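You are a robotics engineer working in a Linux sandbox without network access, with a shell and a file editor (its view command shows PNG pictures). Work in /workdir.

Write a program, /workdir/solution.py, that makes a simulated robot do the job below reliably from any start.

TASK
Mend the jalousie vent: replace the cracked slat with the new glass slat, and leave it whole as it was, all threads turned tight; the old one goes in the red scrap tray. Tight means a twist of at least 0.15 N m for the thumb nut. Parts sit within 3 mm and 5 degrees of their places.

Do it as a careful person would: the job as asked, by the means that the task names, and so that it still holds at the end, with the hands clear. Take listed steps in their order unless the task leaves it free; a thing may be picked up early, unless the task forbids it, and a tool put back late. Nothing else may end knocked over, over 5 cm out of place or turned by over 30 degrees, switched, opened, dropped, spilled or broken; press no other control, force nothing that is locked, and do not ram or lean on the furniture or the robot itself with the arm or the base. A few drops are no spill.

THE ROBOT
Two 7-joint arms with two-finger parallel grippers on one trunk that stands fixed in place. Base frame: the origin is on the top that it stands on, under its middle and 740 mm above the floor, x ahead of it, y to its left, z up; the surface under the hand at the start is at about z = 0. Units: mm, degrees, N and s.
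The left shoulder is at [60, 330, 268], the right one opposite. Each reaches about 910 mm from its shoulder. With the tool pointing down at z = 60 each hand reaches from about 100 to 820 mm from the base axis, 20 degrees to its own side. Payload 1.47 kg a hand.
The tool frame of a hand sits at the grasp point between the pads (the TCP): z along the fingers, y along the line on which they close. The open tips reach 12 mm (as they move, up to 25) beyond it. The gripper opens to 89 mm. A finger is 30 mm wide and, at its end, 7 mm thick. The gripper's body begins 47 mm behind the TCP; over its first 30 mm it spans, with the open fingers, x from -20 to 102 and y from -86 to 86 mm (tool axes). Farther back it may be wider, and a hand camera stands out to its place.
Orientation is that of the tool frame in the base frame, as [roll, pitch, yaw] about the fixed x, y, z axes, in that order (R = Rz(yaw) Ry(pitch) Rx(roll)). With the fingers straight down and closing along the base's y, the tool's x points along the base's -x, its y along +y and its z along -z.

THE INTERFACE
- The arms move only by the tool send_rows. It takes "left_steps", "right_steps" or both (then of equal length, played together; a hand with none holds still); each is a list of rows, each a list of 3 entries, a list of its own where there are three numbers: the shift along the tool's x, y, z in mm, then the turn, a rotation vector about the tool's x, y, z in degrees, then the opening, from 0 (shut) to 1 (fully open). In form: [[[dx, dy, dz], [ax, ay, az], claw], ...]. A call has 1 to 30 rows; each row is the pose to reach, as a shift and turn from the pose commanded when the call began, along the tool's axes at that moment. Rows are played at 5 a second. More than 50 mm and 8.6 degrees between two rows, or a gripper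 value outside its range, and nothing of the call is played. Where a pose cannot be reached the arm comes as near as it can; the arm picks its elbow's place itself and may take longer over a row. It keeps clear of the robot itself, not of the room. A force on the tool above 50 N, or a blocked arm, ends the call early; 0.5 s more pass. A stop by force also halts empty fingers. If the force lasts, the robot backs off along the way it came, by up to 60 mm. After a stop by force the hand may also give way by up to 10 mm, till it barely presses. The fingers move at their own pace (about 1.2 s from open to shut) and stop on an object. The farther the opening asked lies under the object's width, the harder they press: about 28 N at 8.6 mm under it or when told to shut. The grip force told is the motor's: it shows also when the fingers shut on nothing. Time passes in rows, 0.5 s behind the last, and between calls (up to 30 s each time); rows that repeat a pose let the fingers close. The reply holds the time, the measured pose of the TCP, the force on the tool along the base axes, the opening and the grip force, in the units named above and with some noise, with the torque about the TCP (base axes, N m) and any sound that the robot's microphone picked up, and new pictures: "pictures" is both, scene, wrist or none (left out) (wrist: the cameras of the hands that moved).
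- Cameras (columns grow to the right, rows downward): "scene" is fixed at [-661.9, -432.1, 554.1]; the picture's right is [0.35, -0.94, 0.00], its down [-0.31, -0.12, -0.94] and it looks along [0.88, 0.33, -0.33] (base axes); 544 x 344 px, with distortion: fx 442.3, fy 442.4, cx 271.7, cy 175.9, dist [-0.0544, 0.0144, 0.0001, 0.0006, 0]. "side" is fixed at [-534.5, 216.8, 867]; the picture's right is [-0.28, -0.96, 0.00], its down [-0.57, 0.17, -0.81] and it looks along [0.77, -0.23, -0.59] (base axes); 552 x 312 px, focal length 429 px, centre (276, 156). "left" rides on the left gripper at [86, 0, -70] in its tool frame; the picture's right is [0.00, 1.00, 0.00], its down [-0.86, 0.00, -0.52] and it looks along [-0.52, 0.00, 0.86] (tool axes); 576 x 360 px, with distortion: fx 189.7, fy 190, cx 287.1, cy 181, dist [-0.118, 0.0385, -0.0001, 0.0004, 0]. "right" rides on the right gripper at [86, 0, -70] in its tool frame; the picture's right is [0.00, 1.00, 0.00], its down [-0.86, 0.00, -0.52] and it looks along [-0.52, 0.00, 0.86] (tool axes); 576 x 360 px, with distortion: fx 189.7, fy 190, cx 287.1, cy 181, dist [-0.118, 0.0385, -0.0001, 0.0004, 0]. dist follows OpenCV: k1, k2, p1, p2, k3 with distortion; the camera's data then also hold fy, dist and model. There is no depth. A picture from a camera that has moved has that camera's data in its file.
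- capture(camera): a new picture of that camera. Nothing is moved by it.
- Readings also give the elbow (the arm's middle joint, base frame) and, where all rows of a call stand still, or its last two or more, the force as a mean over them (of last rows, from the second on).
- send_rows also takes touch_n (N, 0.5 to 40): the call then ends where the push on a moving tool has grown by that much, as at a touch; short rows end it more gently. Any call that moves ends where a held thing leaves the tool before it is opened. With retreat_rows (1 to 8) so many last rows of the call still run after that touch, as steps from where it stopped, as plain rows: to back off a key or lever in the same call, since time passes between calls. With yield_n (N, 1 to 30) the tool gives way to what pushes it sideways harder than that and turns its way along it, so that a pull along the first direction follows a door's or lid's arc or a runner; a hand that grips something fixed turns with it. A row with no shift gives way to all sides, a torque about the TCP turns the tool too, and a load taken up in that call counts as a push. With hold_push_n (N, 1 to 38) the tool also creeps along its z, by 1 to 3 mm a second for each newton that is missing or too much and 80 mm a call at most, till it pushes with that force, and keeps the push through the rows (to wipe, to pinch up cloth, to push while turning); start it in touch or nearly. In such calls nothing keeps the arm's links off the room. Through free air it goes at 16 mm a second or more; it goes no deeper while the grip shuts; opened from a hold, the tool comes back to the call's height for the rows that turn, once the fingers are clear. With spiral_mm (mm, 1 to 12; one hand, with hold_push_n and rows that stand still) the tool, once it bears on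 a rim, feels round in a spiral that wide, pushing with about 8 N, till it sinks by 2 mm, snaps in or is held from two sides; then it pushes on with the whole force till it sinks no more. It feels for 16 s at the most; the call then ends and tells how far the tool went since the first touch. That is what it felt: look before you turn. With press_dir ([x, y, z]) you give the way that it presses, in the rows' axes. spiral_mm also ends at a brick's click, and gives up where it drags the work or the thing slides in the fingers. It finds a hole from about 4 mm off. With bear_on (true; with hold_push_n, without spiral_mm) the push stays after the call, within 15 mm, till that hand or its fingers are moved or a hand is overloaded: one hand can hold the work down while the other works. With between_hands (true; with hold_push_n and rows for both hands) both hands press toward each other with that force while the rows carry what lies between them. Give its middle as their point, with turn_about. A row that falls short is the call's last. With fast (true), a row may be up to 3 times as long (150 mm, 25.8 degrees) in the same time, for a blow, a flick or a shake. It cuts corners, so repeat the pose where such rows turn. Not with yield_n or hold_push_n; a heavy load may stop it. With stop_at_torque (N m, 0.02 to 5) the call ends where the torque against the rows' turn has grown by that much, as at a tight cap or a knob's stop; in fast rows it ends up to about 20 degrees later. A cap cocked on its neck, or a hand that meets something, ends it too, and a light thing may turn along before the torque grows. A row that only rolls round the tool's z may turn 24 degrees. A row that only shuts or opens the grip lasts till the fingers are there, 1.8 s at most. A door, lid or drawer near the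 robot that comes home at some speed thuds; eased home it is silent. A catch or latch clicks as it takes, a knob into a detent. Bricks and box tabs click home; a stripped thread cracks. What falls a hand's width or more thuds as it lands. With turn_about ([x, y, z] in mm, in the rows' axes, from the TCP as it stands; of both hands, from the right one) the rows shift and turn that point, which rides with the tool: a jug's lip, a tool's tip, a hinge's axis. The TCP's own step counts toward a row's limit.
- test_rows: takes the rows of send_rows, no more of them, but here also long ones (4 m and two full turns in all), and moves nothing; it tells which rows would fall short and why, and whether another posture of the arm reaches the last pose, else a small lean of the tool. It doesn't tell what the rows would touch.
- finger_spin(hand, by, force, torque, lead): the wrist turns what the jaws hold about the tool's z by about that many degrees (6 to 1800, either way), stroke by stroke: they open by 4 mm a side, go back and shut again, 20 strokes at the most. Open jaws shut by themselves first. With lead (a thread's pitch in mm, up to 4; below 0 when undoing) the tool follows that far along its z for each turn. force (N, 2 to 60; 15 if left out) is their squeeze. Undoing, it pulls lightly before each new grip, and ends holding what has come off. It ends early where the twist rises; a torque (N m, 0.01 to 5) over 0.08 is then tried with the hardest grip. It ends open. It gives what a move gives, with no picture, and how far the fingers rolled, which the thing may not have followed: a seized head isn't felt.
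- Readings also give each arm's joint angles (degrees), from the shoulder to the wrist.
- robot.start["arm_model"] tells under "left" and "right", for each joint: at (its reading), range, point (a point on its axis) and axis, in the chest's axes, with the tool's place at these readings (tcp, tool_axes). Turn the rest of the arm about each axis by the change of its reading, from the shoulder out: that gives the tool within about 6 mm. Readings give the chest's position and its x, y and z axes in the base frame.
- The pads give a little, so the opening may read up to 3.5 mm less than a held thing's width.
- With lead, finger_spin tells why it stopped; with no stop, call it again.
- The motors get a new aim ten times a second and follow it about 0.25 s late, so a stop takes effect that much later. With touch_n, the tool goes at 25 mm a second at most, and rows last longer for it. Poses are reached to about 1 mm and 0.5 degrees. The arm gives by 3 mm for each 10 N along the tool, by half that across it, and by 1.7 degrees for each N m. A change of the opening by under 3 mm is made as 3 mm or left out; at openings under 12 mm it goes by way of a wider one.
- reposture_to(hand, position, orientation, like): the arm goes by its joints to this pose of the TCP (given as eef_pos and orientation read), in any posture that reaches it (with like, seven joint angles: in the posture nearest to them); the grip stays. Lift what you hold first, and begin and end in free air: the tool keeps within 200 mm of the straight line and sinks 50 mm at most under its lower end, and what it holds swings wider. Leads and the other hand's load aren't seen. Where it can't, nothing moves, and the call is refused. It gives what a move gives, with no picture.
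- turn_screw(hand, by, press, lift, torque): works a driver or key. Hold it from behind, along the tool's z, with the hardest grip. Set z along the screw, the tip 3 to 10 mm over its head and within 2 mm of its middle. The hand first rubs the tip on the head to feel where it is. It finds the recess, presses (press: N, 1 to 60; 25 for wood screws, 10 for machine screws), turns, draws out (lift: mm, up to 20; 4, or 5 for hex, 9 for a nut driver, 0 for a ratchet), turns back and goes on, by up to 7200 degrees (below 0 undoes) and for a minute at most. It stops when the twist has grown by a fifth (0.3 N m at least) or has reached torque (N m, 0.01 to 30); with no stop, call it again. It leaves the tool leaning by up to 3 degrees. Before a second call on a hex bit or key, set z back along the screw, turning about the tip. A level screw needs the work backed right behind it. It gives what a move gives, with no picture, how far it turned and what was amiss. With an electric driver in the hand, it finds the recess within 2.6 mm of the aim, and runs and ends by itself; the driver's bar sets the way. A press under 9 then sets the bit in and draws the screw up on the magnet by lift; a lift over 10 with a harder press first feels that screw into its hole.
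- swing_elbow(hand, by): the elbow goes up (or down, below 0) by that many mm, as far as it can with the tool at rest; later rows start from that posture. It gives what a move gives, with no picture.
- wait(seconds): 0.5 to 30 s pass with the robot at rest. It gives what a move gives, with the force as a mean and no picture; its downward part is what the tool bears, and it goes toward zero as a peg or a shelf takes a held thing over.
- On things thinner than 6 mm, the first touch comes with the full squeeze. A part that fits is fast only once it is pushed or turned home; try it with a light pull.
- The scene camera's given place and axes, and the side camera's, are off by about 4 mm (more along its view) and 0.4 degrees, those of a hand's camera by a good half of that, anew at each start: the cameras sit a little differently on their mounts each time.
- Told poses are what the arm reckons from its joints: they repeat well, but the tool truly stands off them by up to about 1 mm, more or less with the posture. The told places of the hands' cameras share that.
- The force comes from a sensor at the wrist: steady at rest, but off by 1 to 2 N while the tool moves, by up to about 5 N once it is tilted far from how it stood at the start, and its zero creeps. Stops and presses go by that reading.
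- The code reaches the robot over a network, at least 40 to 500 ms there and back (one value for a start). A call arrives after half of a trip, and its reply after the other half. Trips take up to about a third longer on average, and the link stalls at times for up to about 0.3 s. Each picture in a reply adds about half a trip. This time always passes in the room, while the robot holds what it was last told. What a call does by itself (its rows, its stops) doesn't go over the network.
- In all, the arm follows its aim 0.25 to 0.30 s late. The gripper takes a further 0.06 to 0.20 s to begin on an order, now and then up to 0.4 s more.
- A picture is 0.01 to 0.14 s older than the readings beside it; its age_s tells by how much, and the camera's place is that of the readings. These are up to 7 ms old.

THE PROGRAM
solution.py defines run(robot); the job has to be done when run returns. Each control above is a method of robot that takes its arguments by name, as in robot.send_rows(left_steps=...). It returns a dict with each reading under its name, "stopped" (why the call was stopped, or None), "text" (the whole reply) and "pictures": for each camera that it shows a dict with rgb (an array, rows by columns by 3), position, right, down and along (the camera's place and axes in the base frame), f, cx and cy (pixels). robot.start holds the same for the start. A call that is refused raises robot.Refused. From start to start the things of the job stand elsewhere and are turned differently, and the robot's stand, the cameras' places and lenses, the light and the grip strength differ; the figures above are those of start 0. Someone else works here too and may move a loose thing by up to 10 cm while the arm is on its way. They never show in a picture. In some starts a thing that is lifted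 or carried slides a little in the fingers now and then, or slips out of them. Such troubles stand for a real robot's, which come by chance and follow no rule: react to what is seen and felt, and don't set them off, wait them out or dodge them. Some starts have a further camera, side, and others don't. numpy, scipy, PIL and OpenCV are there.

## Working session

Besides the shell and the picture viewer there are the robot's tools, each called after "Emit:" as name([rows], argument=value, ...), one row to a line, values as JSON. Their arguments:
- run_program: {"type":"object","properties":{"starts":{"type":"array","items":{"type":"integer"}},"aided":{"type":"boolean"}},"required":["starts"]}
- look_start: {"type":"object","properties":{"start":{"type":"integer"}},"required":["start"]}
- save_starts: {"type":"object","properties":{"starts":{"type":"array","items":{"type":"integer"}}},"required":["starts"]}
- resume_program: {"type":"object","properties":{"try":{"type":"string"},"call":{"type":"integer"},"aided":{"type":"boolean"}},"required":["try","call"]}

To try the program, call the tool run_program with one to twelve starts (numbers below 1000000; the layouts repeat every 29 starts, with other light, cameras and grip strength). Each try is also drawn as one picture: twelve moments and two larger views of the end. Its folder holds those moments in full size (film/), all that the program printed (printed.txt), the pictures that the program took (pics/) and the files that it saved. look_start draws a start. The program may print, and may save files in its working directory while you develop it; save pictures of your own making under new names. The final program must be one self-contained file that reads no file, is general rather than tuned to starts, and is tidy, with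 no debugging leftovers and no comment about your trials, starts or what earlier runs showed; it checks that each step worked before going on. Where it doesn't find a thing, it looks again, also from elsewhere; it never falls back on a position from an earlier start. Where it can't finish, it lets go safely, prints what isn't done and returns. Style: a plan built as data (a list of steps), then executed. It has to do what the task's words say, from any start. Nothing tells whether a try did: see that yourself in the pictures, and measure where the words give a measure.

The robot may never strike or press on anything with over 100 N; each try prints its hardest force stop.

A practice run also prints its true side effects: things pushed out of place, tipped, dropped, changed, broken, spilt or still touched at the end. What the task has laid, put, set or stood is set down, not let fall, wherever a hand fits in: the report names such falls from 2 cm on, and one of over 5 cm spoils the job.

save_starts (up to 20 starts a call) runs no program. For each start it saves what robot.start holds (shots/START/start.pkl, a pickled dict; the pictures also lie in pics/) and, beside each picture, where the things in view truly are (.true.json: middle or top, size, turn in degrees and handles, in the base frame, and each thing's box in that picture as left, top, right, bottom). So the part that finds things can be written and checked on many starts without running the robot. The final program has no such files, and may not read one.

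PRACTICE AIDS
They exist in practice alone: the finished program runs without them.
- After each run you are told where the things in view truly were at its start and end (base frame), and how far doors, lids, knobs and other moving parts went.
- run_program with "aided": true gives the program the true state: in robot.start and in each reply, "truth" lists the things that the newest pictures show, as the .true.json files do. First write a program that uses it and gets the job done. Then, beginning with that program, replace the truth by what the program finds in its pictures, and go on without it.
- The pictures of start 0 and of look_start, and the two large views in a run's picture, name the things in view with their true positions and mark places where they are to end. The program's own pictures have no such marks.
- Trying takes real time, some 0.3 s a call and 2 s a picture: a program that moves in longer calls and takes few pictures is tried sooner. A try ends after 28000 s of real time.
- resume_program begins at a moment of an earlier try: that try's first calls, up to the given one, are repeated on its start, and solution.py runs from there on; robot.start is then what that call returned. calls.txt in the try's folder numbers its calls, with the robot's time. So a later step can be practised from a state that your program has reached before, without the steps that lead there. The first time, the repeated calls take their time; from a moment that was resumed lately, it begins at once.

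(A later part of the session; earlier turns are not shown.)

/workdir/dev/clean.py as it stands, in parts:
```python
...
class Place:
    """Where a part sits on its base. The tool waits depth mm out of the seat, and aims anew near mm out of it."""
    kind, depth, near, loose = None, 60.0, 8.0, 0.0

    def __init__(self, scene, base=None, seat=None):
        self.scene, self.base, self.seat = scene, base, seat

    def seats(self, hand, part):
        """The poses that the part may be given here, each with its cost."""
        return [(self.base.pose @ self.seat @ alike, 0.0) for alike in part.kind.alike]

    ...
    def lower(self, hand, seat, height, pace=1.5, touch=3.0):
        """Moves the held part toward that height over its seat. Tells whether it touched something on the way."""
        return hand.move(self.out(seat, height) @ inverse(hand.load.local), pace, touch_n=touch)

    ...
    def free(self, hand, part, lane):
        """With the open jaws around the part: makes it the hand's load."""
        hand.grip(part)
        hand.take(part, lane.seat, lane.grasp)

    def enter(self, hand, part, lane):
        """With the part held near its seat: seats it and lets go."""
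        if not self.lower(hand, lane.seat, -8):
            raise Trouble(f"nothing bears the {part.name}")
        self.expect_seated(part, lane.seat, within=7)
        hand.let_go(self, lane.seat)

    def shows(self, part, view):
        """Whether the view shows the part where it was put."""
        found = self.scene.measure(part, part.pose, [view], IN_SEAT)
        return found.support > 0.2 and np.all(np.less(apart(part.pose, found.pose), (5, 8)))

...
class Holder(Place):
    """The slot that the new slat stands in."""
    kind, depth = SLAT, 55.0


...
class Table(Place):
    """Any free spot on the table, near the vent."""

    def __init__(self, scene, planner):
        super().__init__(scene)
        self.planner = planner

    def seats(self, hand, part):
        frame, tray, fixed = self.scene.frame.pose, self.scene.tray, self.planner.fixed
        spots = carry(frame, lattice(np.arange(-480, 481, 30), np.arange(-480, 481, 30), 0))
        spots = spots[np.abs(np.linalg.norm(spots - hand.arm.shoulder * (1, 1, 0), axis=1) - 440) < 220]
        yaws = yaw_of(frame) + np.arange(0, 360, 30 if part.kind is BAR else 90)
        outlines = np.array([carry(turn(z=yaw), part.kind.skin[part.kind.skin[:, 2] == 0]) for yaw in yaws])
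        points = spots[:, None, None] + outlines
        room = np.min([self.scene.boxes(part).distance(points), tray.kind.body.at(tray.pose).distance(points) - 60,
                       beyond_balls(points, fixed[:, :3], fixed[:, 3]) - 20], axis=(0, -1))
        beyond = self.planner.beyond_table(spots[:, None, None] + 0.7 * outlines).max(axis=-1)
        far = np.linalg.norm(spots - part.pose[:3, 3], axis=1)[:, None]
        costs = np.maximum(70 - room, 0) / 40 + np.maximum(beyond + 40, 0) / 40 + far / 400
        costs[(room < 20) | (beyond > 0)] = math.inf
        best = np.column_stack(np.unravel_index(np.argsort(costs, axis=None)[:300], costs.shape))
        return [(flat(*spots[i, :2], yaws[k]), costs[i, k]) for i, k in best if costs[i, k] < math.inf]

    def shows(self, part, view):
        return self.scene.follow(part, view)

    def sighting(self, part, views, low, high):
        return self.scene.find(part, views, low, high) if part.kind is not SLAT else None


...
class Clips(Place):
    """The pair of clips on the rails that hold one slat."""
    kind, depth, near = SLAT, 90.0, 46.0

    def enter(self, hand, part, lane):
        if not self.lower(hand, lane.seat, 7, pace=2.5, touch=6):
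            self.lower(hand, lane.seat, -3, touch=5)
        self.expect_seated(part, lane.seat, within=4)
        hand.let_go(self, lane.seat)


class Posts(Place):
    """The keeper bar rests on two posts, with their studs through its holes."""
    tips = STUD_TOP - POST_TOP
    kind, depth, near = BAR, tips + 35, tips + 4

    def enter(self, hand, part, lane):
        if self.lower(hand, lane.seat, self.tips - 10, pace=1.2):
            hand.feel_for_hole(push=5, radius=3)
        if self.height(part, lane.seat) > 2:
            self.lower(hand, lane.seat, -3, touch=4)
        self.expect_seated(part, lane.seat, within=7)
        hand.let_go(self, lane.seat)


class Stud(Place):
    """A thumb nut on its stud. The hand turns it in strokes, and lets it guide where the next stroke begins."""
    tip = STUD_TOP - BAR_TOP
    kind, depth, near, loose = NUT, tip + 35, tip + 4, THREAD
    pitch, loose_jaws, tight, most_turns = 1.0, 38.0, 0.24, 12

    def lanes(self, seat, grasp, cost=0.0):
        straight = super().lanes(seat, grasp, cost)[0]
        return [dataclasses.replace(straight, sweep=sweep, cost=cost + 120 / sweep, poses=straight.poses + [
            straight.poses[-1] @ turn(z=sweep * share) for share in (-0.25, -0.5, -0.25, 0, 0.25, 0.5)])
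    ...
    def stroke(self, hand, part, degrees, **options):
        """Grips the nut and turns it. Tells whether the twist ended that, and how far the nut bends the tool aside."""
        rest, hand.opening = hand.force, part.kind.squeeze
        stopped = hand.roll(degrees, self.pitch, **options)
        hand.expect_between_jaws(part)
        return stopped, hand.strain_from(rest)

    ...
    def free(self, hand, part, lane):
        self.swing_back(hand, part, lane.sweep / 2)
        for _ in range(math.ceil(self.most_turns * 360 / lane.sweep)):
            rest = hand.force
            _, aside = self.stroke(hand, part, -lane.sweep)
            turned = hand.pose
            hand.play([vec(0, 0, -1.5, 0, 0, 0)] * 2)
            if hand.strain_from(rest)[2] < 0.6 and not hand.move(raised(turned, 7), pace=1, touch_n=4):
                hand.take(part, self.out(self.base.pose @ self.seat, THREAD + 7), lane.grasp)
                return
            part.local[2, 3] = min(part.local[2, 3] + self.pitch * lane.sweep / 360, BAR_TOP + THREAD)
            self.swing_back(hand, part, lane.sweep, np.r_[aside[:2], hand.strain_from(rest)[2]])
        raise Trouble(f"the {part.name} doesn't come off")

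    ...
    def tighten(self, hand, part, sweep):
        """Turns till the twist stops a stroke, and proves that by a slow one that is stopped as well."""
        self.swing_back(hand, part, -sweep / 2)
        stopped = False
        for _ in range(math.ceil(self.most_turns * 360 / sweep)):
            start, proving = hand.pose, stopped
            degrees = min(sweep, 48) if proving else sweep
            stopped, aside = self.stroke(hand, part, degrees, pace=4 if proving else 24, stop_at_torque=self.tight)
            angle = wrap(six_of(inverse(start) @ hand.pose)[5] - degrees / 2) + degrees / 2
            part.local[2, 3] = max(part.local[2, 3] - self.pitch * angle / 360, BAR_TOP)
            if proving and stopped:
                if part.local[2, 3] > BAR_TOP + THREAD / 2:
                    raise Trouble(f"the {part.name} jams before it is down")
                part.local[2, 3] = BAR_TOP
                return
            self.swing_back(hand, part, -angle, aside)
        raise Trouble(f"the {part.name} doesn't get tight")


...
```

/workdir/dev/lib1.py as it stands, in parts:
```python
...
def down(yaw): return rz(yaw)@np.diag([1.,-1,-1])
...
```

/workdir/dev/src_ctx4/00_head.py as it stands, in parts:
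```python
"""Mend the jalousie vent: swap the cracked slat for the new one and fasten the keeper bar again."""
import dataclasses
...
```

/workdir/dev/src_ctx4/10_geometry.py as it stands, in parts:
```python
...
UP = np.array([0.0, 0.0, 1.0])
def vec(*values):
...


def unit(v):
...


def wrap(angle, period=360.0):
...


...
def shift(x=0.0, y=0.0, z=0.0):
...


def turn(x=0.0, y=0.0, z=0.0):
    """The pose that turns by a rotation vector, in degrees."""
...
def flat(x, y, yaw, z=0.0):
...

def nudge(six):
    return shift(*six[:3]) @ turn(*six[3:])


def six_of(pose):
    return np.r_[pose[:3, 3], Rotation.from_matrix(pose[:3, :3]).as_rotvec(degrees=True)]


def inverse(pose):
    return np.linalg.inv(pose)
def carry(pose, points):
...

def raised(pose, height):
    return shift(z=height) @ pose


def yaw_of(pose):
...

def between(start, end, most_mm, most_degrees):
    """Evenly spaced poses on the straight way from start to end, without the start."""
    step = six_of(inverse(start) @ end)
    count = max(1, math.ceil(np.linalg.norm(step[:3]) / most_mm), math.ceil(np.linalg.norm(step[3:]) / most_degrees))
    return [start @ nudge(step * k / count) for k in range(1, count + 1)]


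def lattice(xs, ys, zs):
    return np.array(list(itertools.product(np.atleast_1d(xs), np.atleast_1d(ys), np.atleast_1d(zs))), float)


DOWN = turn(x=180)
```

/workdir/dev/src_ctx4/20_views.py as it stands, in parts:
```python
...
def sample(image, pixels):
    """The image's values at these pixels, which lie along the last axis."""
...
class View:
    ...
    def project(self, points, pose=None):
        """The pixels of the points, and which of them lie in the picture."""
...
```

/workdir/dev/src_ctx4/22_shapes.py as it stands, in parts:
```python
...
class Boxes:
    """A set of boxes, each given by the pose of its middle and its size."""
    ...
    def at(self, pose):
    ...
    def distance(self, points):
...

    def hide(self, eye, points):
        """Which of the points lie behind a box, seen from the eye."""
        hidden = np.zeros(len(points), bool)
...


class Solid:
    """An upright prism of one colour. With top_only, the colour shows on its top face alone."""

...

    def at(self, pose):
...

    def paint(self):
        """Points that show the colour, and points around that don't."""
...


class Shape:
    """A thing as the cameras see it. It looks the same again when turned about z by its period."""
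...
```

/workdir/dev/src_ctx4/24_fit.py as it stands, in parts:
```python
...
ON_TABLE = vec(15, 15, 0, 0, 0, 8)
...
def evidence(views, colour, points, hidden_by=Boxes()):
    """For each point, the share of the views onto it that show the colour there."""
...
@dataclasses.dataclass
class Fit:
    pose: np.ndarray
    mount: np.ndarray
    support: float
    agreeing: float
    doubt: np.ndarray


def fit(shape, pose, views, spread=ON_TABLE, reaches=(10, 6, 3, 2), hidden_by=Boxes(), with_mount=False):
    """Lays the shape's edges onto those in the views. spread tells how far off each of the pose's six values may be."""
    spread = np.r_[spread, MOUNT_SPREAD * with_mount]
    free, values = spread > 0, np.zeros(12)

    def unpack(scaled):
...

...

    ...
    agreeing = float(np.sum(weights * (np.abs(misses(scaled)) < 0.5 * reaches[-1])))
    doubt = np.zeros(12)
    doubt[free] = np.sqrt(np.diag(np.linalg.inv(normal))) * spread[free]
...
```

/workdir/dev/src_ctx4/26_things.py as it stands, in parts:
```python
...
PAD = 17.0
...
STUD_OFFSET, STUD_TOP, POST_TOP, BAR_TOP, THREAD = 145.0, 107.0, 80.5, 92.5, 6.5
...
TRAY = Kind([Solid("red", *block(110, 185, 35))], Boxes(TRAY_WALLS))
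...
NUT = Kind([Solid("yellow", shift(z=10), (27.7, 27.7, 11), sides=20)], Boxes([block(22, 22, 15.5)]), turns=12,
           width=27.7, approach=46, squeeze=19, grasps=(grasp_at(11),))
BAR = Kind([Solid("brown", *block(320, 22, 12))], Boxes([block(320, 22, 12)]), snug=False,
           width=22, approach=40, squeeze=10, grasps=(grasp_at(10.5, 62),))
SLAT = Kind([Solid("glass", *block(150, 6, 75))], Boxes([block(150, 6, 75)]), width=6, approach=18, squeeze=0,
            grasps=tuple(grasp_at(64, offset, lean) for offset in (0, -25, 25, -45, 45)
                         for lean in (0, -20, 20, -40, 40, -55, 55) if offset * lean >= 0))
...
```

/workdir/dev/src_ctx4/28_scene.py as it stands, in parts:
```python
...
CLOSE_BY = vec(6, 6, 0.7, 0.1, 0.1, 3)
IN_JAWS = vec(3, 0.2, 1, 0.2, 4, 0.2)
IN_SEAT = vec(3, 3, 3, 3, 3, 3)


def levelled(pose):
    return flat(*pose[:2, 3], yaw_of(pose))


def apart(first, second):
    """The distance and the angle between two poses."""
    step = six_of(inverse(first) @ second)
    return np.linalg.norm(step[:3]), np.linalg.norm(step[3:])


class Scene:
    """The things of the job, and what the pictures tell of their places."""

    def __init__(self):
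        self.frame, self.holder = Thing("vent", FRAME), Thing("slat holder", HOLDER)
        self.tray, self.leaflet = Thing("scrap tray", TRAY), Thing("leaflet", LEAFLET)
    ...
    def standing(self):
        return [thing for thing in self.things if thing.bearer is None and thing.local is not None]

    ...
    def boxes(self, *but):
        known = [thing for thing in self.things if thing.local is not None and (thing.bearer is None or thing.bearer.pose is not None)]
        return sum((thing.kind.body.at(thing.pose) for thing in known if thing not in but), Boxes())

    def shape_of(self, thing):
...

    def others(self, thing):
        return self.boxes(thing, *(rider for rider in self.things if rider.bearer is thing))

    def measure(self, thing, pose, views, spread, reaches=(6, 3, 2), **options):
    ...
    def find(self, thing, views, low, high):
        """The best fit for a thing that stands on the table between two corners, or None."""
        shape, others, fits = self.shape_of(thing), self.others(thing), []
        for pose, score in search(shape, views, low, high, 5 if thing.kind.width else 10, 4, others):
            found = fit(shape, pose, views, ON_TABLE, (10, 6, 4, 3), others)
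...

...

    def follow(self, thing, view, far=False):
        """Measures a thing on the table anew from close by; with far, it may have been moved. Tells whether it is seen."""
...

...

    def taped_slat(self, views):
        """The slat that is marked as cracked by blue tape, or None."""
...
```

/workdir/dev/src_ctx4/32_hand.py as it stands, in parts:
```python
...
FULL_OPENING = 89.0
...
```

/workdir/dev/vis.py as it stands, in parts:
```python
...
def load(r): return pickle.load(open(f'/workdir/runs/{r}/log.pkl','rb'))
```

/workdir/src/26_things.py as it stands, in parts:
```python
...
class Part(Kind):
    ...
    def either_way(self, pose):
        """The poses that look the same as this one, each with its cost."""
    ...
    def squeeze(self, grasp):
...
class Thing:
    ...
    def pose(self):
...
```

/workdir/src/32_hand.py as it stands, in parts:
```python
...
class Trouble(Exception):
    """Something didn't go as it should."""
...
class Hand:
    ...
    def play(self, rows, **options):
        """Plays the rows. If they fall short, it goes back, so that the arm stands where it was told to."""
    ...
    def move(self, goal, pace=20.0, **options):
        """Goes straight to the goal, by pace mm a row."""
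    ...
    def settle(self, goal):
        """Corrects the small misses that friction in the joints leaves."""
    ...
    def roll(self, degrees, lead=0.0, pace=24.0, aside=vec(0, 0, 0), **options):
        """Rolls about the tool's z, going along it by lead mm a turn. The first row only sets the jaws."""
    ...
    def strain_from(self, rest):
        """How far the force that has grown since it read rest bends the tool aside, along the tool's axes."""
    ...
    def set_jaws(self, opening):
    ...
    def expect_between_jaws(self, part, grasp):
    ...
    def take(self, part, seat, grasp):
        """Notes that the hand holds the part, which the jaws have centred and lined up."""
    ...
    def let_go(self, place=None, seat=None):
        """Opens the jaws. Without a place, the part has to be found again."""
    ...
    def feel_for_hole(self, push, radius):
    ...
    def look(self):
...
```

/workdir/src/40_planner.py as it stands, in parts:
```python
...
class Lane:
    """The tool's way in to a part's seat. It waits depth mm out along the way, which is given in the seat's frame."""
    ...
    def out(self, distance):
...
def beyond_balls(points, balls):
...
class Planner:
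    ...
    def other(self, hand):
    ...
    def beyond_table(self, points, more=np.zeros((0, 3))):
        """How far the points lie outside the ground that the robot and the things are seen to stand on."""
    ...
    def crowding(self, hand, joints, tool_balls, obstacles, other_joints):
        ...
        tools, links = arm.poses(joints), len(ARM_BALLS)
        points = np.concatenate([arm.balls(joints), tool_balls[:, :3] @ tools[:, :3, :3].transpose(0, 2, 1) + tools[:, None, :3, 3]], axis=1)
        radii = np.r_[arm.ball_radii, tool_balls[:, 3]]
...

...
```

```bash
cd /workdir && python3 - <<'P'
p='/workdir/src/10_geometry.py'; s=open(p).read()
s=s.replace('''def nudge(six):
    return shift(*six[:3]) @ turn(*six[3:])
''','''def nudge(six):
    return shift(*six[:3]) @ turn(*six[3:])


def nudges(sixes):
    poses = np.tile(np.eye(4), (len(sixes), 1, 1))
    poses[:, :3, 3], poses[:, :3, :3] = sixes[:, :3], Rotation.from_rotvec(sixes[:, 3:], degrees=True).as_matrix()
    return poses
''')
a=s.index("def between("); b=s.index("def lattice(")
s=s[:a]+'''def levelled(pose):
    return flat(*pose[:2, 3], yaw_of(pose))


def tilt_of(pose):
    return math.degrees(math.acos(np.clip(pose[2, 2], -1, 1)))


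def apart(first, second):
    """The distance and the angle between two poses."""
    step = six_of(inverse(first) @ second)
    return np.linalg.norm(step[:3]), np.linalg.norm(step[3:])


'''+s[b:]
s=s.replace('''def raised(''','''def carry_each(poses, points):
    return points @ poses[:, :3, :3].transpose(0, 2, 1) + poses[:, None, :3, 3]


def raised(''')
open(p,'w').write(s)

p='/workdir/src/40_planner.py'; s=open(p).read()
s=s.replace("tool_balls[:, :3] @ tools[:, :3, :3].transpose(0, 2, 1) + tools[:, None, :3, 3]]","carry_each(tools, tool_balls[:, :3])]")
open(p,'w').write(s)

p='/workdir/src/20_views.py'; s=open(p).read()
s+='''
    def rays(self):
        """The way that every other pixel looks, in the base frame."""
        columns, rows = np.meshgrid(*(np.arange(0.5, length, 2) for length in self.rgb.shape[1::-1]))
        pixels = (np.stack([columns, rows], axis=-1) - self.centre) / self.focal
        ideal = cv2.undistortPoints(pixels.reshape(-1, 1, 2), np.eye(3), vec(*self.distortion)).reshape(pixels.shape)
        return unit(np.dstack([ideal, np.ones_like(rows)])) @ self.pose[:3, :3].T
'''
open(p,'w').write(s)

p='/workdir/src/22_shapes.py'; s=open(p).read()
a=s.index("    def hide(self"); b=s.index("class Solid")
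s=s[:a]+'''    def entry(self, eye, ways, grown=-0.5):
        """After how many lengths of each way a line from the eye enters a box."""
        nearest = np.full(ways.shape[:-1], 5000.0)
        for middle, size in self.boxes:
            start, half, way = carry(inverse(middle), eye), np.divide(size, 2) + grown, ways @ middle[:3, :3] + 1e-9
            low, high = (-half - start) / way, (half - start) / way
            enter, leave = np.minimum(low, high).max(axis=-1), np.maximum(low, high).min(axis=-1)
            nearest = np.where((enter < leave) & (leave > 0), np.minimum(nearest, enter), nearest)
        return nearest

    def hide(self, eye, points):
        return self.entry(eye, points - eye) < 1


'''+s[b:]
s=s.replace('''    def paint(self):''','''    def faces(self):
        """Points all over the surface, and for each its normal times the area that it stands for."""
        def spread(length):
            return np.array(np.polynomial.legendre.leggauss(max(1, int(length ** 0.5)))) / 2

        rows = []
        for corner, way in zip(self.outline, np.roll(self.outline, -1, axis=0) - self.outline):
            for (a, width), (b, height) in itertools.product(spread(np.linalg.norm(way)).T, spread(self.size[2]).T):
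                rows.append((corner + (a + 0.5) * way + b * self.size * UP, np.cross(way, self.size * UP) * width * height))
        for (a, width), (b, height), side in itertools.product(spread(self.size[0]).T, spread(self.size[1]).T, (-1, 1)):
            narrowing = 1 if len(self.outline) == 4 else math.sqrt(1 - 4 * a * a)
            rows.append((vec(a, b * narrowing, side / 2) * self.size, side * UP * width * height * narrowing * self.size[:2].prod()))
        rows = np.array(rows) @ self.middle[:3, :3].T
        return rows[:, 0] + self.middle[:3, 3], rows[:, 1]

    def paint(self):''')
open(p,'w').write(s)

p='/workdir/src/24_fit.py'; s=open(p).read()
s=s.replace('''class Fit:
    pose: np.ndarray
    mount: np.ndarray
    support: float
    agreeing: float
    doubt: np.ndarray
''','''class Fit:
    """A pose, with how many points of its edges agree with the views and their share, and the same for its area."""
    pose: np.ndarray
    mount: np.ndarray
    agreeing: float
    support: float
    area: float = 0.0
    fill: float = 0.0

    @property
    def convincing(self):
        return self.support > 0.3 and self.agreeing > 15 or self.fill > 0.6 and self.area > 50
''')
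a=s.index("    doubt = np.zeros(12)")
s=s[:a]+'''    return Fit(*unpack(scaled), agreeing, agreeing / max(len(weights), 1))


class Silhouettes:
    """Rates poses of a shape by how well it fills what shows its colour in the views, unless its lookalikes explain that."""

    def __init__(self, shape, views, others, lookalikes, around):
        self.points, self.normals = (np.concatenate(rows) for rows in zip(*(solid.faces() for solid in shape.solids)))
        self.views, self.others, self.around, self.layers = views, others, around, []
        for view in views:
            eye, rays, shown = view.pose[:3, 3], view.rays(), 2 * view.maps[shape.solids[0].colour] - 1
            depth = (others + view.hidden_by).entry(eye, rays)
            explained = lookalikes.entry(eye, rays, grown=2) < depth
            depth, explained = (cv2.resize(layer.astype(np.float32), shown.shape[::-1], interpolation=cv2.INTER_NEAREST)
                                for layer in (depth, explained))
            self.layers.append(np.dstack([np.minimum(shown, 1 - explained), depth]))

    def look_up(self, points):
        """For each view: the ways to its eye, and at each point 1 for the colour, -1 for another, 0 if it can't tell."""
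        for view, layer in zip(self.views, self.layers):
            ways = view.pose[:3, 3] - points
            far = np.linalg.norm(ways, axis=-1)
            pixels, seen = view.project(points)
            shown, depth = np.moveaxis(sample(layer, pixels), -1, 0)
            scale = np.sum(np.square(view.pose[:3, 3] - self.around)) / far ** 3
            yield ways * scale[..., None], shown * (seen & (far < depth + 3))

    def rate(self, poses):
        """For each pose: the area in its colour less that in others, in square mm a view, and that as a share of both."""
        normals = self.normals @ poses[:, :3, :3].transpose(0, 2, 1)
        areas = np.concatenate([np.maximum(np.sum(normals * ways, axis=-1), 0) * shown
                                for ways, shown in self.look_up(carry_each(poses, self.points))], axis=1)
        return areas.sum(axis=1) / len(self.views), areas.sum(axis=1) / (np.abs(areas).sum(axis=1) + 1)

    def at_rest(self, poses):
        """For each pose, 1 if it bears on the table or the other things, less if it floats or sinks in."""
        points = carry_each(poses, self.points)
        clearance = np.minimum(self.others.distance(points), points[..., 2]).min(axis=1)
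        return 0.5 + 0.5 / (1 + np.square(np.maximum(np.abs(clearance - 0.5) - 1.5, 0) / 8))

    def climb(self, poses, spread, resting):
        """Improves the poses by ever smaller random steps, and keeps the few best."""
        def score(poses):
            return self.rate(poses)[0] * (self.at_rest(poses) if resting else 1)

        random, scores, rounds = np.random.default_rng(0), score(poses), 40 if resting else 16
        for scale, count in zip(np.geomspace(1, 0.1, rounds), np.geomspace(120 if resting else 20, 3, rounds)):
            best = np.argsort(-scores)[:round(count)]
            steps = random.normal(size=(len(best), 8 + int(60 / count), 6)) * spread * scale
            steps *= (random.random(steps.shape) < 0.5) * (np.arange(steps.shape[1]) > 0)[:, None]
            trials = poses[best, None] @ nudges(steps.reshape(-1, 6)).reshape(len(best), -1, 4, 4)
            scores = score(trials.reshape(-1, 4, 4)).reshape(len(best), -1)
            poses, scores = trials[np.arange(len(best)), scores.argmax(axis=1)], scores.max(axis=1)
        return list(poses)
'''
open(p,'w').write(s)

p='/workdir/src/28_scene.py'; s=open(p).read()
a=s.index("def levelled"); b=s.index("class Scene")
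s=s[:a]+s[b:]
s=s.replace('''IN_SEAT = vec(3, 3, 3, 3, 3, 3)
''','''IN_SEAT = vec(3, 3, 3, 3, 3, 3)
ANYHOW = vec(15, 15, 15, 25, 25, 25)
''')
s=s.replace('''        known = [thing for thing in self.things if thing.local is not None and (thing.bearer is None or thing.bearer.pose is not None)]
        return sum((thing.kind.body.at(thing.pose) for thing in known if thing not in but), Boxes())
''','''        return sum((thing.kind.body.at(thing.pose) for thing in self.things if thing.pose is not None and thing not in but), Boxes())
''')
s=s.replace("return [thing for thing in self.things if thing.bearer is None and thing.local is not None]","return [thing for thing in self.things if thing.bearer is None and thing.pose is not None]")
s=s.replace('''    def others(self, thing):
        return self.boxes(thing, *(rider for rider in self.things if rider.bearer is thing))
''','''    def others(self, thing, colour=None):
        """The boxes of all but this thing and what it bears; with a colour, of the parts that are of it."""
        return self.boxes(*(other for other in self.things if thing in (other, other.bearer)
                            or colour and not (isinstance(other.kind, Part) and other.kind.solids[0].colour == colour)))
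''')
s=s.replace("5 if thing.kind.width else 10, 4, others)","10, 4, others)")
a=s.index("    def follow(self"); b=s.index("    def taped_slat")
s=s[:a]+'''    def silhouettes(self, thing, shape, views, around):
        return Silhouettes(shape, views, self.others(thing), self.others(thing, shape.solids[0].colour), around)

    def best_fit(self, thing, shape, starts, silhouettes, spread):
        """Fits the edges from each of the starts. The first counts unless another fills the silhouettes clearly better."""
        fits = [fit(shape, start, silhouettes.views, spread, (8, 4, 3, 2), silhouettes.others) for start in starts]
        for found, area, fill in zip(fits, *silhouettes.rate(np.array([found.pose for found in fits]))):
            found.area, found.fill = area, fill
        return max(fits, key=lambda found: found.area * (1.06 if found is fits[0] else 1))

    def confirm(self, part, view):
        """The fit of a part close to where it is taken to be."""
        shape = self.shape_of(part)
        return self.best_fit(part, shape, [part.pose], self.silhouettes(part, shape, [view], part.pose[:3, 3]), IN_SEAT)

    def follow(self, thing, view, far=False):
        """Measures a thing on the table anew from close by; with far, it may have been moved. Tells whether it is seen."""
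        shape, starts = self.shape_of(thing), [levelled(thing.pose)]
        if thing is self.frame:
            found = far and self.find(thing, [view], thing.pose[:2, 3] - 130, thing.pose[:2, 3] + 130)
            starts += [found.pose] if found and apart(found.pose, thing.pose)[1] < 60 else []
            found = max((self.measure(thing, start, [view], CLOSE_BY, (10, 5, 3, 2)) for start in starts), key=lambda one: one.support)
        else:
            silhouettes = self.silhouettes(thing, shape, [view], thing.pose[:3, 3])
            if far:
                seeds = np.array([shift(*offset) @ starts[0] for offset in lattice(*[np.arange(-108, 109, 12)] * 2, 0)])
                starts += silhouettes.climb(seeds, ON_TABLE, resting=False)
            found = self.best_fit(thing, shape, starts, silhouettes, CLOSE_BY)
        if found.convincing:
            thing.local = found.pose
        return found.convincing

    def follow_in_jaws(self, part, view):
        """Measures how a held part has slid along the pads and turned between them."""
        pads = part.bearer.pose @ shift(z=PAD)
        grip = inverse(pads) @ part.pose
        shape = Shape([solid.at(grip) for solid in part.kind.solids])
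        starts = [pads @ shift(x=along) for along in (0, -16, -8, 8, 16)]
        found = self.best_fit(part, shape, starts, self.silhouettes(part, shape, [view], pads[:3, 3]), IN_JAWS)
        if found.convincing:
            part.rest(found.pose @ grip, part.bearer)

    def find_lost(self, part, views, around, reach):
        """The pose of a part that lies anyhow within reach of that point, or None."""
        shape = Shape([solid.at(inverse(part.kind.middle)) for solid in part.kind.solids])
        silhouettes, random = self.silhouettes(part, shape, views, around), np.random.default_rng(0)
        across = np.arange(-reach, reach, 9)
        spots = lattice(across + around[0], across + around[1], np.arange(6, 125, 12)).reshape(len(across), -1, 3)
        shown = sum(shown for _, shown in silhouettes.look_up(spots)).ravel() - spots[..., 2].ravel() / 400
        spots = spots.reshape(-1, 3)[np.argsort(-shown)[:int(part.kind.size[0] * 2)]]
        sixes = random.normal(size=(4000, 6)) * vec(3, 3, 3, 12, 12, 0)
        sixes[:, 3] = np.where(random.random(len(sixes)) < 0.5, sixes[:, 3], random.uniform(-180, 180, len(sixes)))
        seeds = np.array([flat(*spot[:2], random.uniform(0, 360), spot[2]) for spot in random.choice(spots, len(sixes))]) @ nudges(sixes)
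        found = self.best_fit(part, shape, silhouettes.climb(seeds, ANYHOW * (1, 1, 1, 1, *[min(1, 100 / part.kind.size[0])] * 2), resting=True),
                              silhouettes, IN_SEAT)
        return found.pose @ inverse(part.kind.middle) if found.fill > 0.4 and found.area > part.kind.size[0] * 3 else None

'''+s[b:]
open(p,'w').write(s)
P
cat > src/50_places.py <<'E'


# ---------------------------------------------------------------- the places of the parts

class Place:
    """Where a part sits on its base. The tool waits depth mm out of the seat, and aims anew near mm out of it."""
    kind, depth, near, loose = None, 60.0, 8.0, 0.0

    def __init__(self, scene, base=None, seat=None):
        self.scene, self.base, self.seat = scene, base, seat

    def seats(self, hand, part):
        """The poses that the part may be given here, each with its cost."""
        return part.kind.either_way(self.base.pose @ self.seat)

    def grasps(self, part):
        return part.kind.grasps

    def way(self):
        return UP if self.seat is None else (self.base.pose @ self.seat)[:3, 2]

    def lanes_in(self, part, seat, grasp, cost=0.0):
        return [Lane(seat, grasp, self.way() @ seat[:3, :3], self.depth, cost)]

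    def lanes_out(self, part, seat, grasp, cost):
        return self.lanes_in(part, seat, grasp, cost)

    def follow(self, anchor, view, far):
        return self.scene.follow(anchor, view, far)

    def height(self, part, lane):
        return (part.pose[:3, 3] - lane.seat[:3, 3]) @ lane.way

    def lower(self, hand, lane, height, pace=1.5, touch=3.0):
        """Moves the held part toward that height over its seat. Tells whether it touched something on the way."""
        return hand.move(lane.out(height) @ hand.load.grasp, pace, touch_n=touch)

    def expect_seated(self, part, lane, within):
        if self.height(part, lane) > within:
            raise Trouble(f"the {part.name} stops {self.height(part, lane):.0f} mm short of its seat")

    def free(self, hand, part, lane):
        """With the open jaws around the part: makes it the hand's load."""
        hand.set_jaws(part.kind.squeeze(lane.grasp))
        hand.expect_between_jaws(part, lane.grasp)
        hand.take(part, lane.seat, lane.grasp)

    def enter(self, hand, part, lane):
        """With the part held near its seat: seats it and lets go."""
        if not self.lower(hand, lane, -10):
            raise Trouble(f"nothing bears the {part.name}")
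        self.expect_seated(part, lane, within=10)
        hand.let_go(self, lane.seat)

    def shows(self, part, view):
        """Whether the view shows the part where it was put."""
        found = self.scene.confirm(part, view)
        return (found.convincing or found.support > 0.2) and np.all(np.less(apart(part.pose, found.pose), (5, 8)))

    def holds(self, part, pose):
        """The part's pose in this place, if a part found in that pose has fallen into it, or else None."""
        if part.kind is not self.kind or any(thing.place is self for thing in self.scene.things):
            return None
        seat = self.base.pose @ self.seat
        for alike in part.kind.alike:
            x, y, z, *lean = six_of(inverse(seat) @ pose @ alike)
            if math.hypot(x, y) < 4 and abs(z - self.loose) < 5 and np.linalg.norm(lean) < (25 if part.kind is NUT else 4):
                return seat @ shift(z=self.loose)
        return None


class Holder(Place):
    """The slot that the new slat stands in."""
    kind, depth = SLAT, 55.0


class Anywhere(Place):
    """Where a part has fallen. It is drawn out the way that it catches least on the other things."""

    def grasps(self, part):
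        return part.kind.grasps + part.kind.odd_grasps

    def lanes_out(self, part, seat, grasp, cost):
        tool = seat @ grasp
        if tool[2, 2] > 0:
            return []
        upward = unit(UP - tool[2, 1] * tool[:3, 1] - 0.1 * tool[:3, 2])
        skin, others, lanes = carry(seat, part.kind.skin), self.scene.others(part), []
        for way, depth in itertools.product((upward, -tool[:3, 2]), (60.0, 110.0)):
            path = np.r_[np.linspace(0, depth, 7)[:, None] * way, depth * way + vec(25, 50)[:, None] * UP]
            sunk = np.maximum(-others.distance(skin + path[:, None]), 0)
            snag = np.maximum(sunk - sunk[0], 0).sum() / 10
            lanes.append(Lane(seat, grasp, way @ seat[:3, :3], depth, cost + snag + depth / 300))
        return [min(lanes[:2], key=lambda lane: lane.cost), min(lanes[2:], key=lambda lane: lane.cost)]

    def follow(self, anchor, view, far):
        found = self.scene.confirm(anchor, view)
        return found.fill > 0.3 and apart(anchor.pose, found.pose)[0] < 12


class Ground(Place):
    """A level surface. A part that the tool can't set on it squarely is set down leaning, and eased down."""

    def lay_down(self, hand, part, lane, place=None, seat=None):
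        self.lower(hand, lane, -3)
        self.expect_seated(part, lane, within=14)
        hand.let_go(place, seat)
        hand.set_jaws(min(hand.opening + 8, FULL_OPENING))
        closing = hand.pose[:3, 1]
        hand.move(shift(*unit(UP - closing * closing[2]) * 26) @ hand.pose, pace=3, touch_n=8)


class Table(Ground):
    """Any free spot on the table, near the vent."""

    def __init__(self, scene, planner):
        super().__init__(scene)
        self.planner = planner

    def seats(self, hand, part):
        frame, tray = self.scene.frame.pose, self.scene.tray
        spots = carry(frame, lattice(np.arange(-480, 481, 30), np.arange(-480, 481, 30), 0))
        spots = spots[np.abs(np.linalg.norm(spots - hand.arm.shoulder * (1, 1, 0), axis=1) - 440) < 220]
        yaws = yaw_of(frame) + np.arange(0, 360, 90 if part.kind is NUT else 30)
        lying = lattice(np.linspace(-0.5, 0.5, 9) * part.kind.size[0], vec(-0.5, 0, 0.5) * max(part.kind.size[1:]), 0)
        outlines = np.array([carry(turn(z=yaw), lying) for yaw in yaws])
        points = spots[:, None, None] + outlines
        room = np.min([self.scene.boxes(part).distance(points), tray.kind.body.at(tray.pose).distance(points) - 60,
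                       beyond_balls(points, self.planner.fixed)], axis=(0, -1))
        beyond = self.planner.beyond_table(spots[:, None, None] + 0.7 * outlines).max(axis=-1)
        far = np.linalg.norm(spots - part.pose[:3, 3], axis=1)[:, None]
        costs = np.maximum(70 - room, 0) / 40 + np.maximum(beyond + 40, 0) / 40 + far / 300
        costs[(room < 18) | (beyond > 0)] = math.inf
        best = np.column_stack(np.unravel_index(np.argsort(costs, axis=None)[:300], costs.shape))
        return [(flat(*spots[i, :2], yaws[k]), costs[i, k]) for i, k in best if costs[i, k] < math.inf]

    def lanes_in(self, part, seat, grasp, cost=0.0):
        lanes = []
        for rank, (rest, flip) in enumerate(itertools.product(part.kind.rests, part.kind.alike[::part.kind.turns])):
            lean = tilt_of(rest @ flip @ grasp @ DOWN)
            if lean < 68 and len(lanes) < 2:
                skin = carry(rest @ flip, part.kind.skin)
                foot = np.r_[skin.mean(axis=0)[:2], skin[:, 2].min() - (lean > 30) * 3]
                lanes += super().lanes_in(part, seat @ shift(*-foot) @ rest @ flip, grasp, cost + rank)
                if lean < 30:
                    break
        return lanes

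    def lanes_out(self, part, seat, grasp, cost):
        return super().lanes_in(part, seat, grasp, cost)

    def enter(self, hand, part, lane):
        if part.kind is SLAT or abs(lane.seat[2, 2]) < 0.98:
            self.lay_down(hand, part, lane)
        else:
            super().enter(hand, part, lane)
            part.local = levelled(lane.seat)

    def shows(self, part, view):
        return self.scene.follow(part, view)

    def holds(self, part, pose):
        lying = min((pose @ flip for flip in part.kind.alike[::part.kind.turns]), key=tilt_of)
        return levelled(lying) if part.kind is not SLAT and tilt_of(lying) < 12 and abs(lying[2, 3]) < 4 else None


class Tray(Ground):
    """A slat is stood on its edge by one long wall of the tray, leaning far over."""
    depth, near = 70.0, 12.0

    def seats(self, hand, part):
        return [(self.base.pose @ side @ turn(z=yaw) @ shift(43 - 1.2 * abs(yaw), 0, 6.5 + lift) @ turn(y=-lean) @ turn(z=90) @ alike,
                 max(50 - lean, 0) / 10 + lift / 6 + abs(yaw) / 20)
                for side in TRAY.alike for alike in SLAT.alike for yaw in (0, -7, 7)
                for lean, lift in ((35, 0), (45, 0), (52, 0), (58, 8), (64, 16))]

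    def enter(self, hand, part, lane):
        self.lay_down(hand, part, lane, self, self.base.pose @ flat(0, 0, 90, 7) @ turn(x=90) @ inverse(SLAT.middle))

    def shows(self, part, view):
        floor = carry(self.base.pose, lattice(np.linspace(-45, 45, 10), np.linspace(-80, 80, 17), 10))
        glass, red = (evidence([view], colour, floor, self.scene.boxes(part)).sum() for colour in ("glass", "red"))
        return glass > 0.3 * (glass + red)

    def holds(self, part, pose):
        x, y, z = np.abs((inverse(self.base.pose) @ pose @ part.kind.middle)[:3, 3])
        return pose if part.name == "cracked slat" and x < 30 and y < 40 and z < 30 else None


class Clips(Place):
    """The pair of clips on the rails that hold one slat."""
    kind, depth, near = SLAT, 90.0, 46.0

    def enter(self, hand, part, lane):
        if not self.lower(hand, lane, 7, pace=2.5, touch=6):
            self.lower(hand, lane, -10, touch=5)
        self.expect_seated(part, lane, within=20)
        hand.let_go(self, lane.seat)


class Posts(Place):
    """The keeper bar rests on two posts, with their studs through its holes."""
    tips = STUD_TOP - POST_TOP
    kind, depth, near = BAR, tips + 35, tips + 4

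    def enter(self, hand, part, lane):
        if self.lower(hand, lane, self.tips - 10, pace=1.2):
            hand.feel_for_hole(push=5, radius=3)
        if self.height(part, lane) > 2:
            self.lower(hand, lane, -5, touch=4)
        self.expect_seated(part, lane, within=7)
        hand.let_go(self, self.base.pose @ self.seat)


class Stud(Place):
    """A thumb nut on its stud. The hand turns it in strokes, and lets it guide where the next stroke begins."""
    tip = STUD_TOP - BAR_TOP
    kind, depth, near, loose = NUT, tip + 35, tip + 4, THREAD
    pitch, loose_jaws, tight, most_turns = 1.0, 38.0, 0.24, 12

    def lanes_in(self, part, seat, grasp, cost=0.0):
        straight = super().lanes_in(part, seat, grasp, cost)[0]
        return [dataclasses.replace(straight, sweep=sweep, cost=cost + 120 / sweep)
                for sweep in (240, 168, 96, 48) if tilt_of(grasp @ DOWN) < 12]

    def stroke(self, hand, part, lane, degrees, **options):
        """Grips the nut and turns it. Tells whether the twist ended that, and how far the nut bends the tool aside."""
        rest, hand.opening = hand.force, part.kind.squeeze(lane.grasp)
        stopped = hand.roll(degrees, self.pitch, **options)
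        hand.expect_between_jaws(part, lane.grasp)
        return stopped, hand.strain_from(rest)

    def swing_back(self, hand, part, degrees, aside=vec(0, 0, 0)):
        hand.opening = self.loose_jaws
        lower = (inverse(hand.pose) @ part.pose @ part.kind.grasps[0])[2, 3]
        hand.roll(degrees, aside=aside * (0.7, 0.7, 1) + lower * UP)

    def free(self, hand, part, lane):
        self.swing_back(hand, part, lane.sweep / 2)
        for _ in range(math.ceil(self.most_turns * 360 / lane.sweep)):
            rest = hand.force
            _, aside = self.stroke(hand, part, lane, -lane.sweep)
            turned = hand.pose
            hand.play([vec(0, 0, -1.5, 0, 0, 0)] * 2)
            if hand.strain_from(rest)[2] < 0.6 and not hand.move(raised(turned, 7), pace=1, touch_n=4):
                hand.take(part, self.base.pose @ self.seat @ shift(z=THREAD + 7), lane.grasp)
                return
            part.local[2, 3] = min(part.local[2, 3] + self.pitch * lane.sweep / 360, BAR_TOP + THREAD)
            self.swing_back(hand, part, lane.sweep, np.r_[aside[:2], hand.strain_from(rest)[2]])
        raise Trouble(f"the {part.name} doesn't come off")

    def enter(self, hand, part, lane):
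        self.lower(hand, lane, THREAD - 1.5, pace=1.2)
        if self.height(part, lane) > THREAD + 2:
            hand.feel_for_hole(push=4, radius=3)
        self.expect_seated(part, lane, within=THREAD + 2.5)
        hand.let_go(self, lane.out(THREAD))
        self.scene.follow(self.base, hand.look())
        hand.settle(part.pose @ part.kind.grasps[0])
        self.tighten(hand, part, lane)

    def tighten(self, hand, part, lane):
        """Turns till the twist stops a stroke, and proves that by a slow one that is stopped as well."""
        self.swing_back(hand, part, -lane.sweep / 2)
        stopped = False
        for _ in range(math.ceil(self.most_turns * 360 / lane.sweep)):
            start, proving = hand.pose, stopped
            degrees = min(lane.sweep, 48) if proving else lane.sweep
            stopped, aside = self.stroke(hand, part, lane, degrees, pace=4 if proving else 24, stop_at_torque=self.tight)
            angle = wrap(six_of(inverse(start) @ hand.pose)[5] - degrees / 2) + degrees / 2
            part.local[2, 3] = max(part.local[2, 3] - self.pitch * angle / 360, BAR_TOP)
            if proving and stopped:
                if part.local[2, 3] > BAR_TOP + THREAD / 2:
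                    raise Trouble(f"the {part.name} jams before it is down")
                part.local[2, 3] = BAR_TOP
                return
            self.swing_back(hand, part, -angle, aside)
        raise Trouble(f"the {part.name} doesn't get tight")
E
```

```text
(no output)
```

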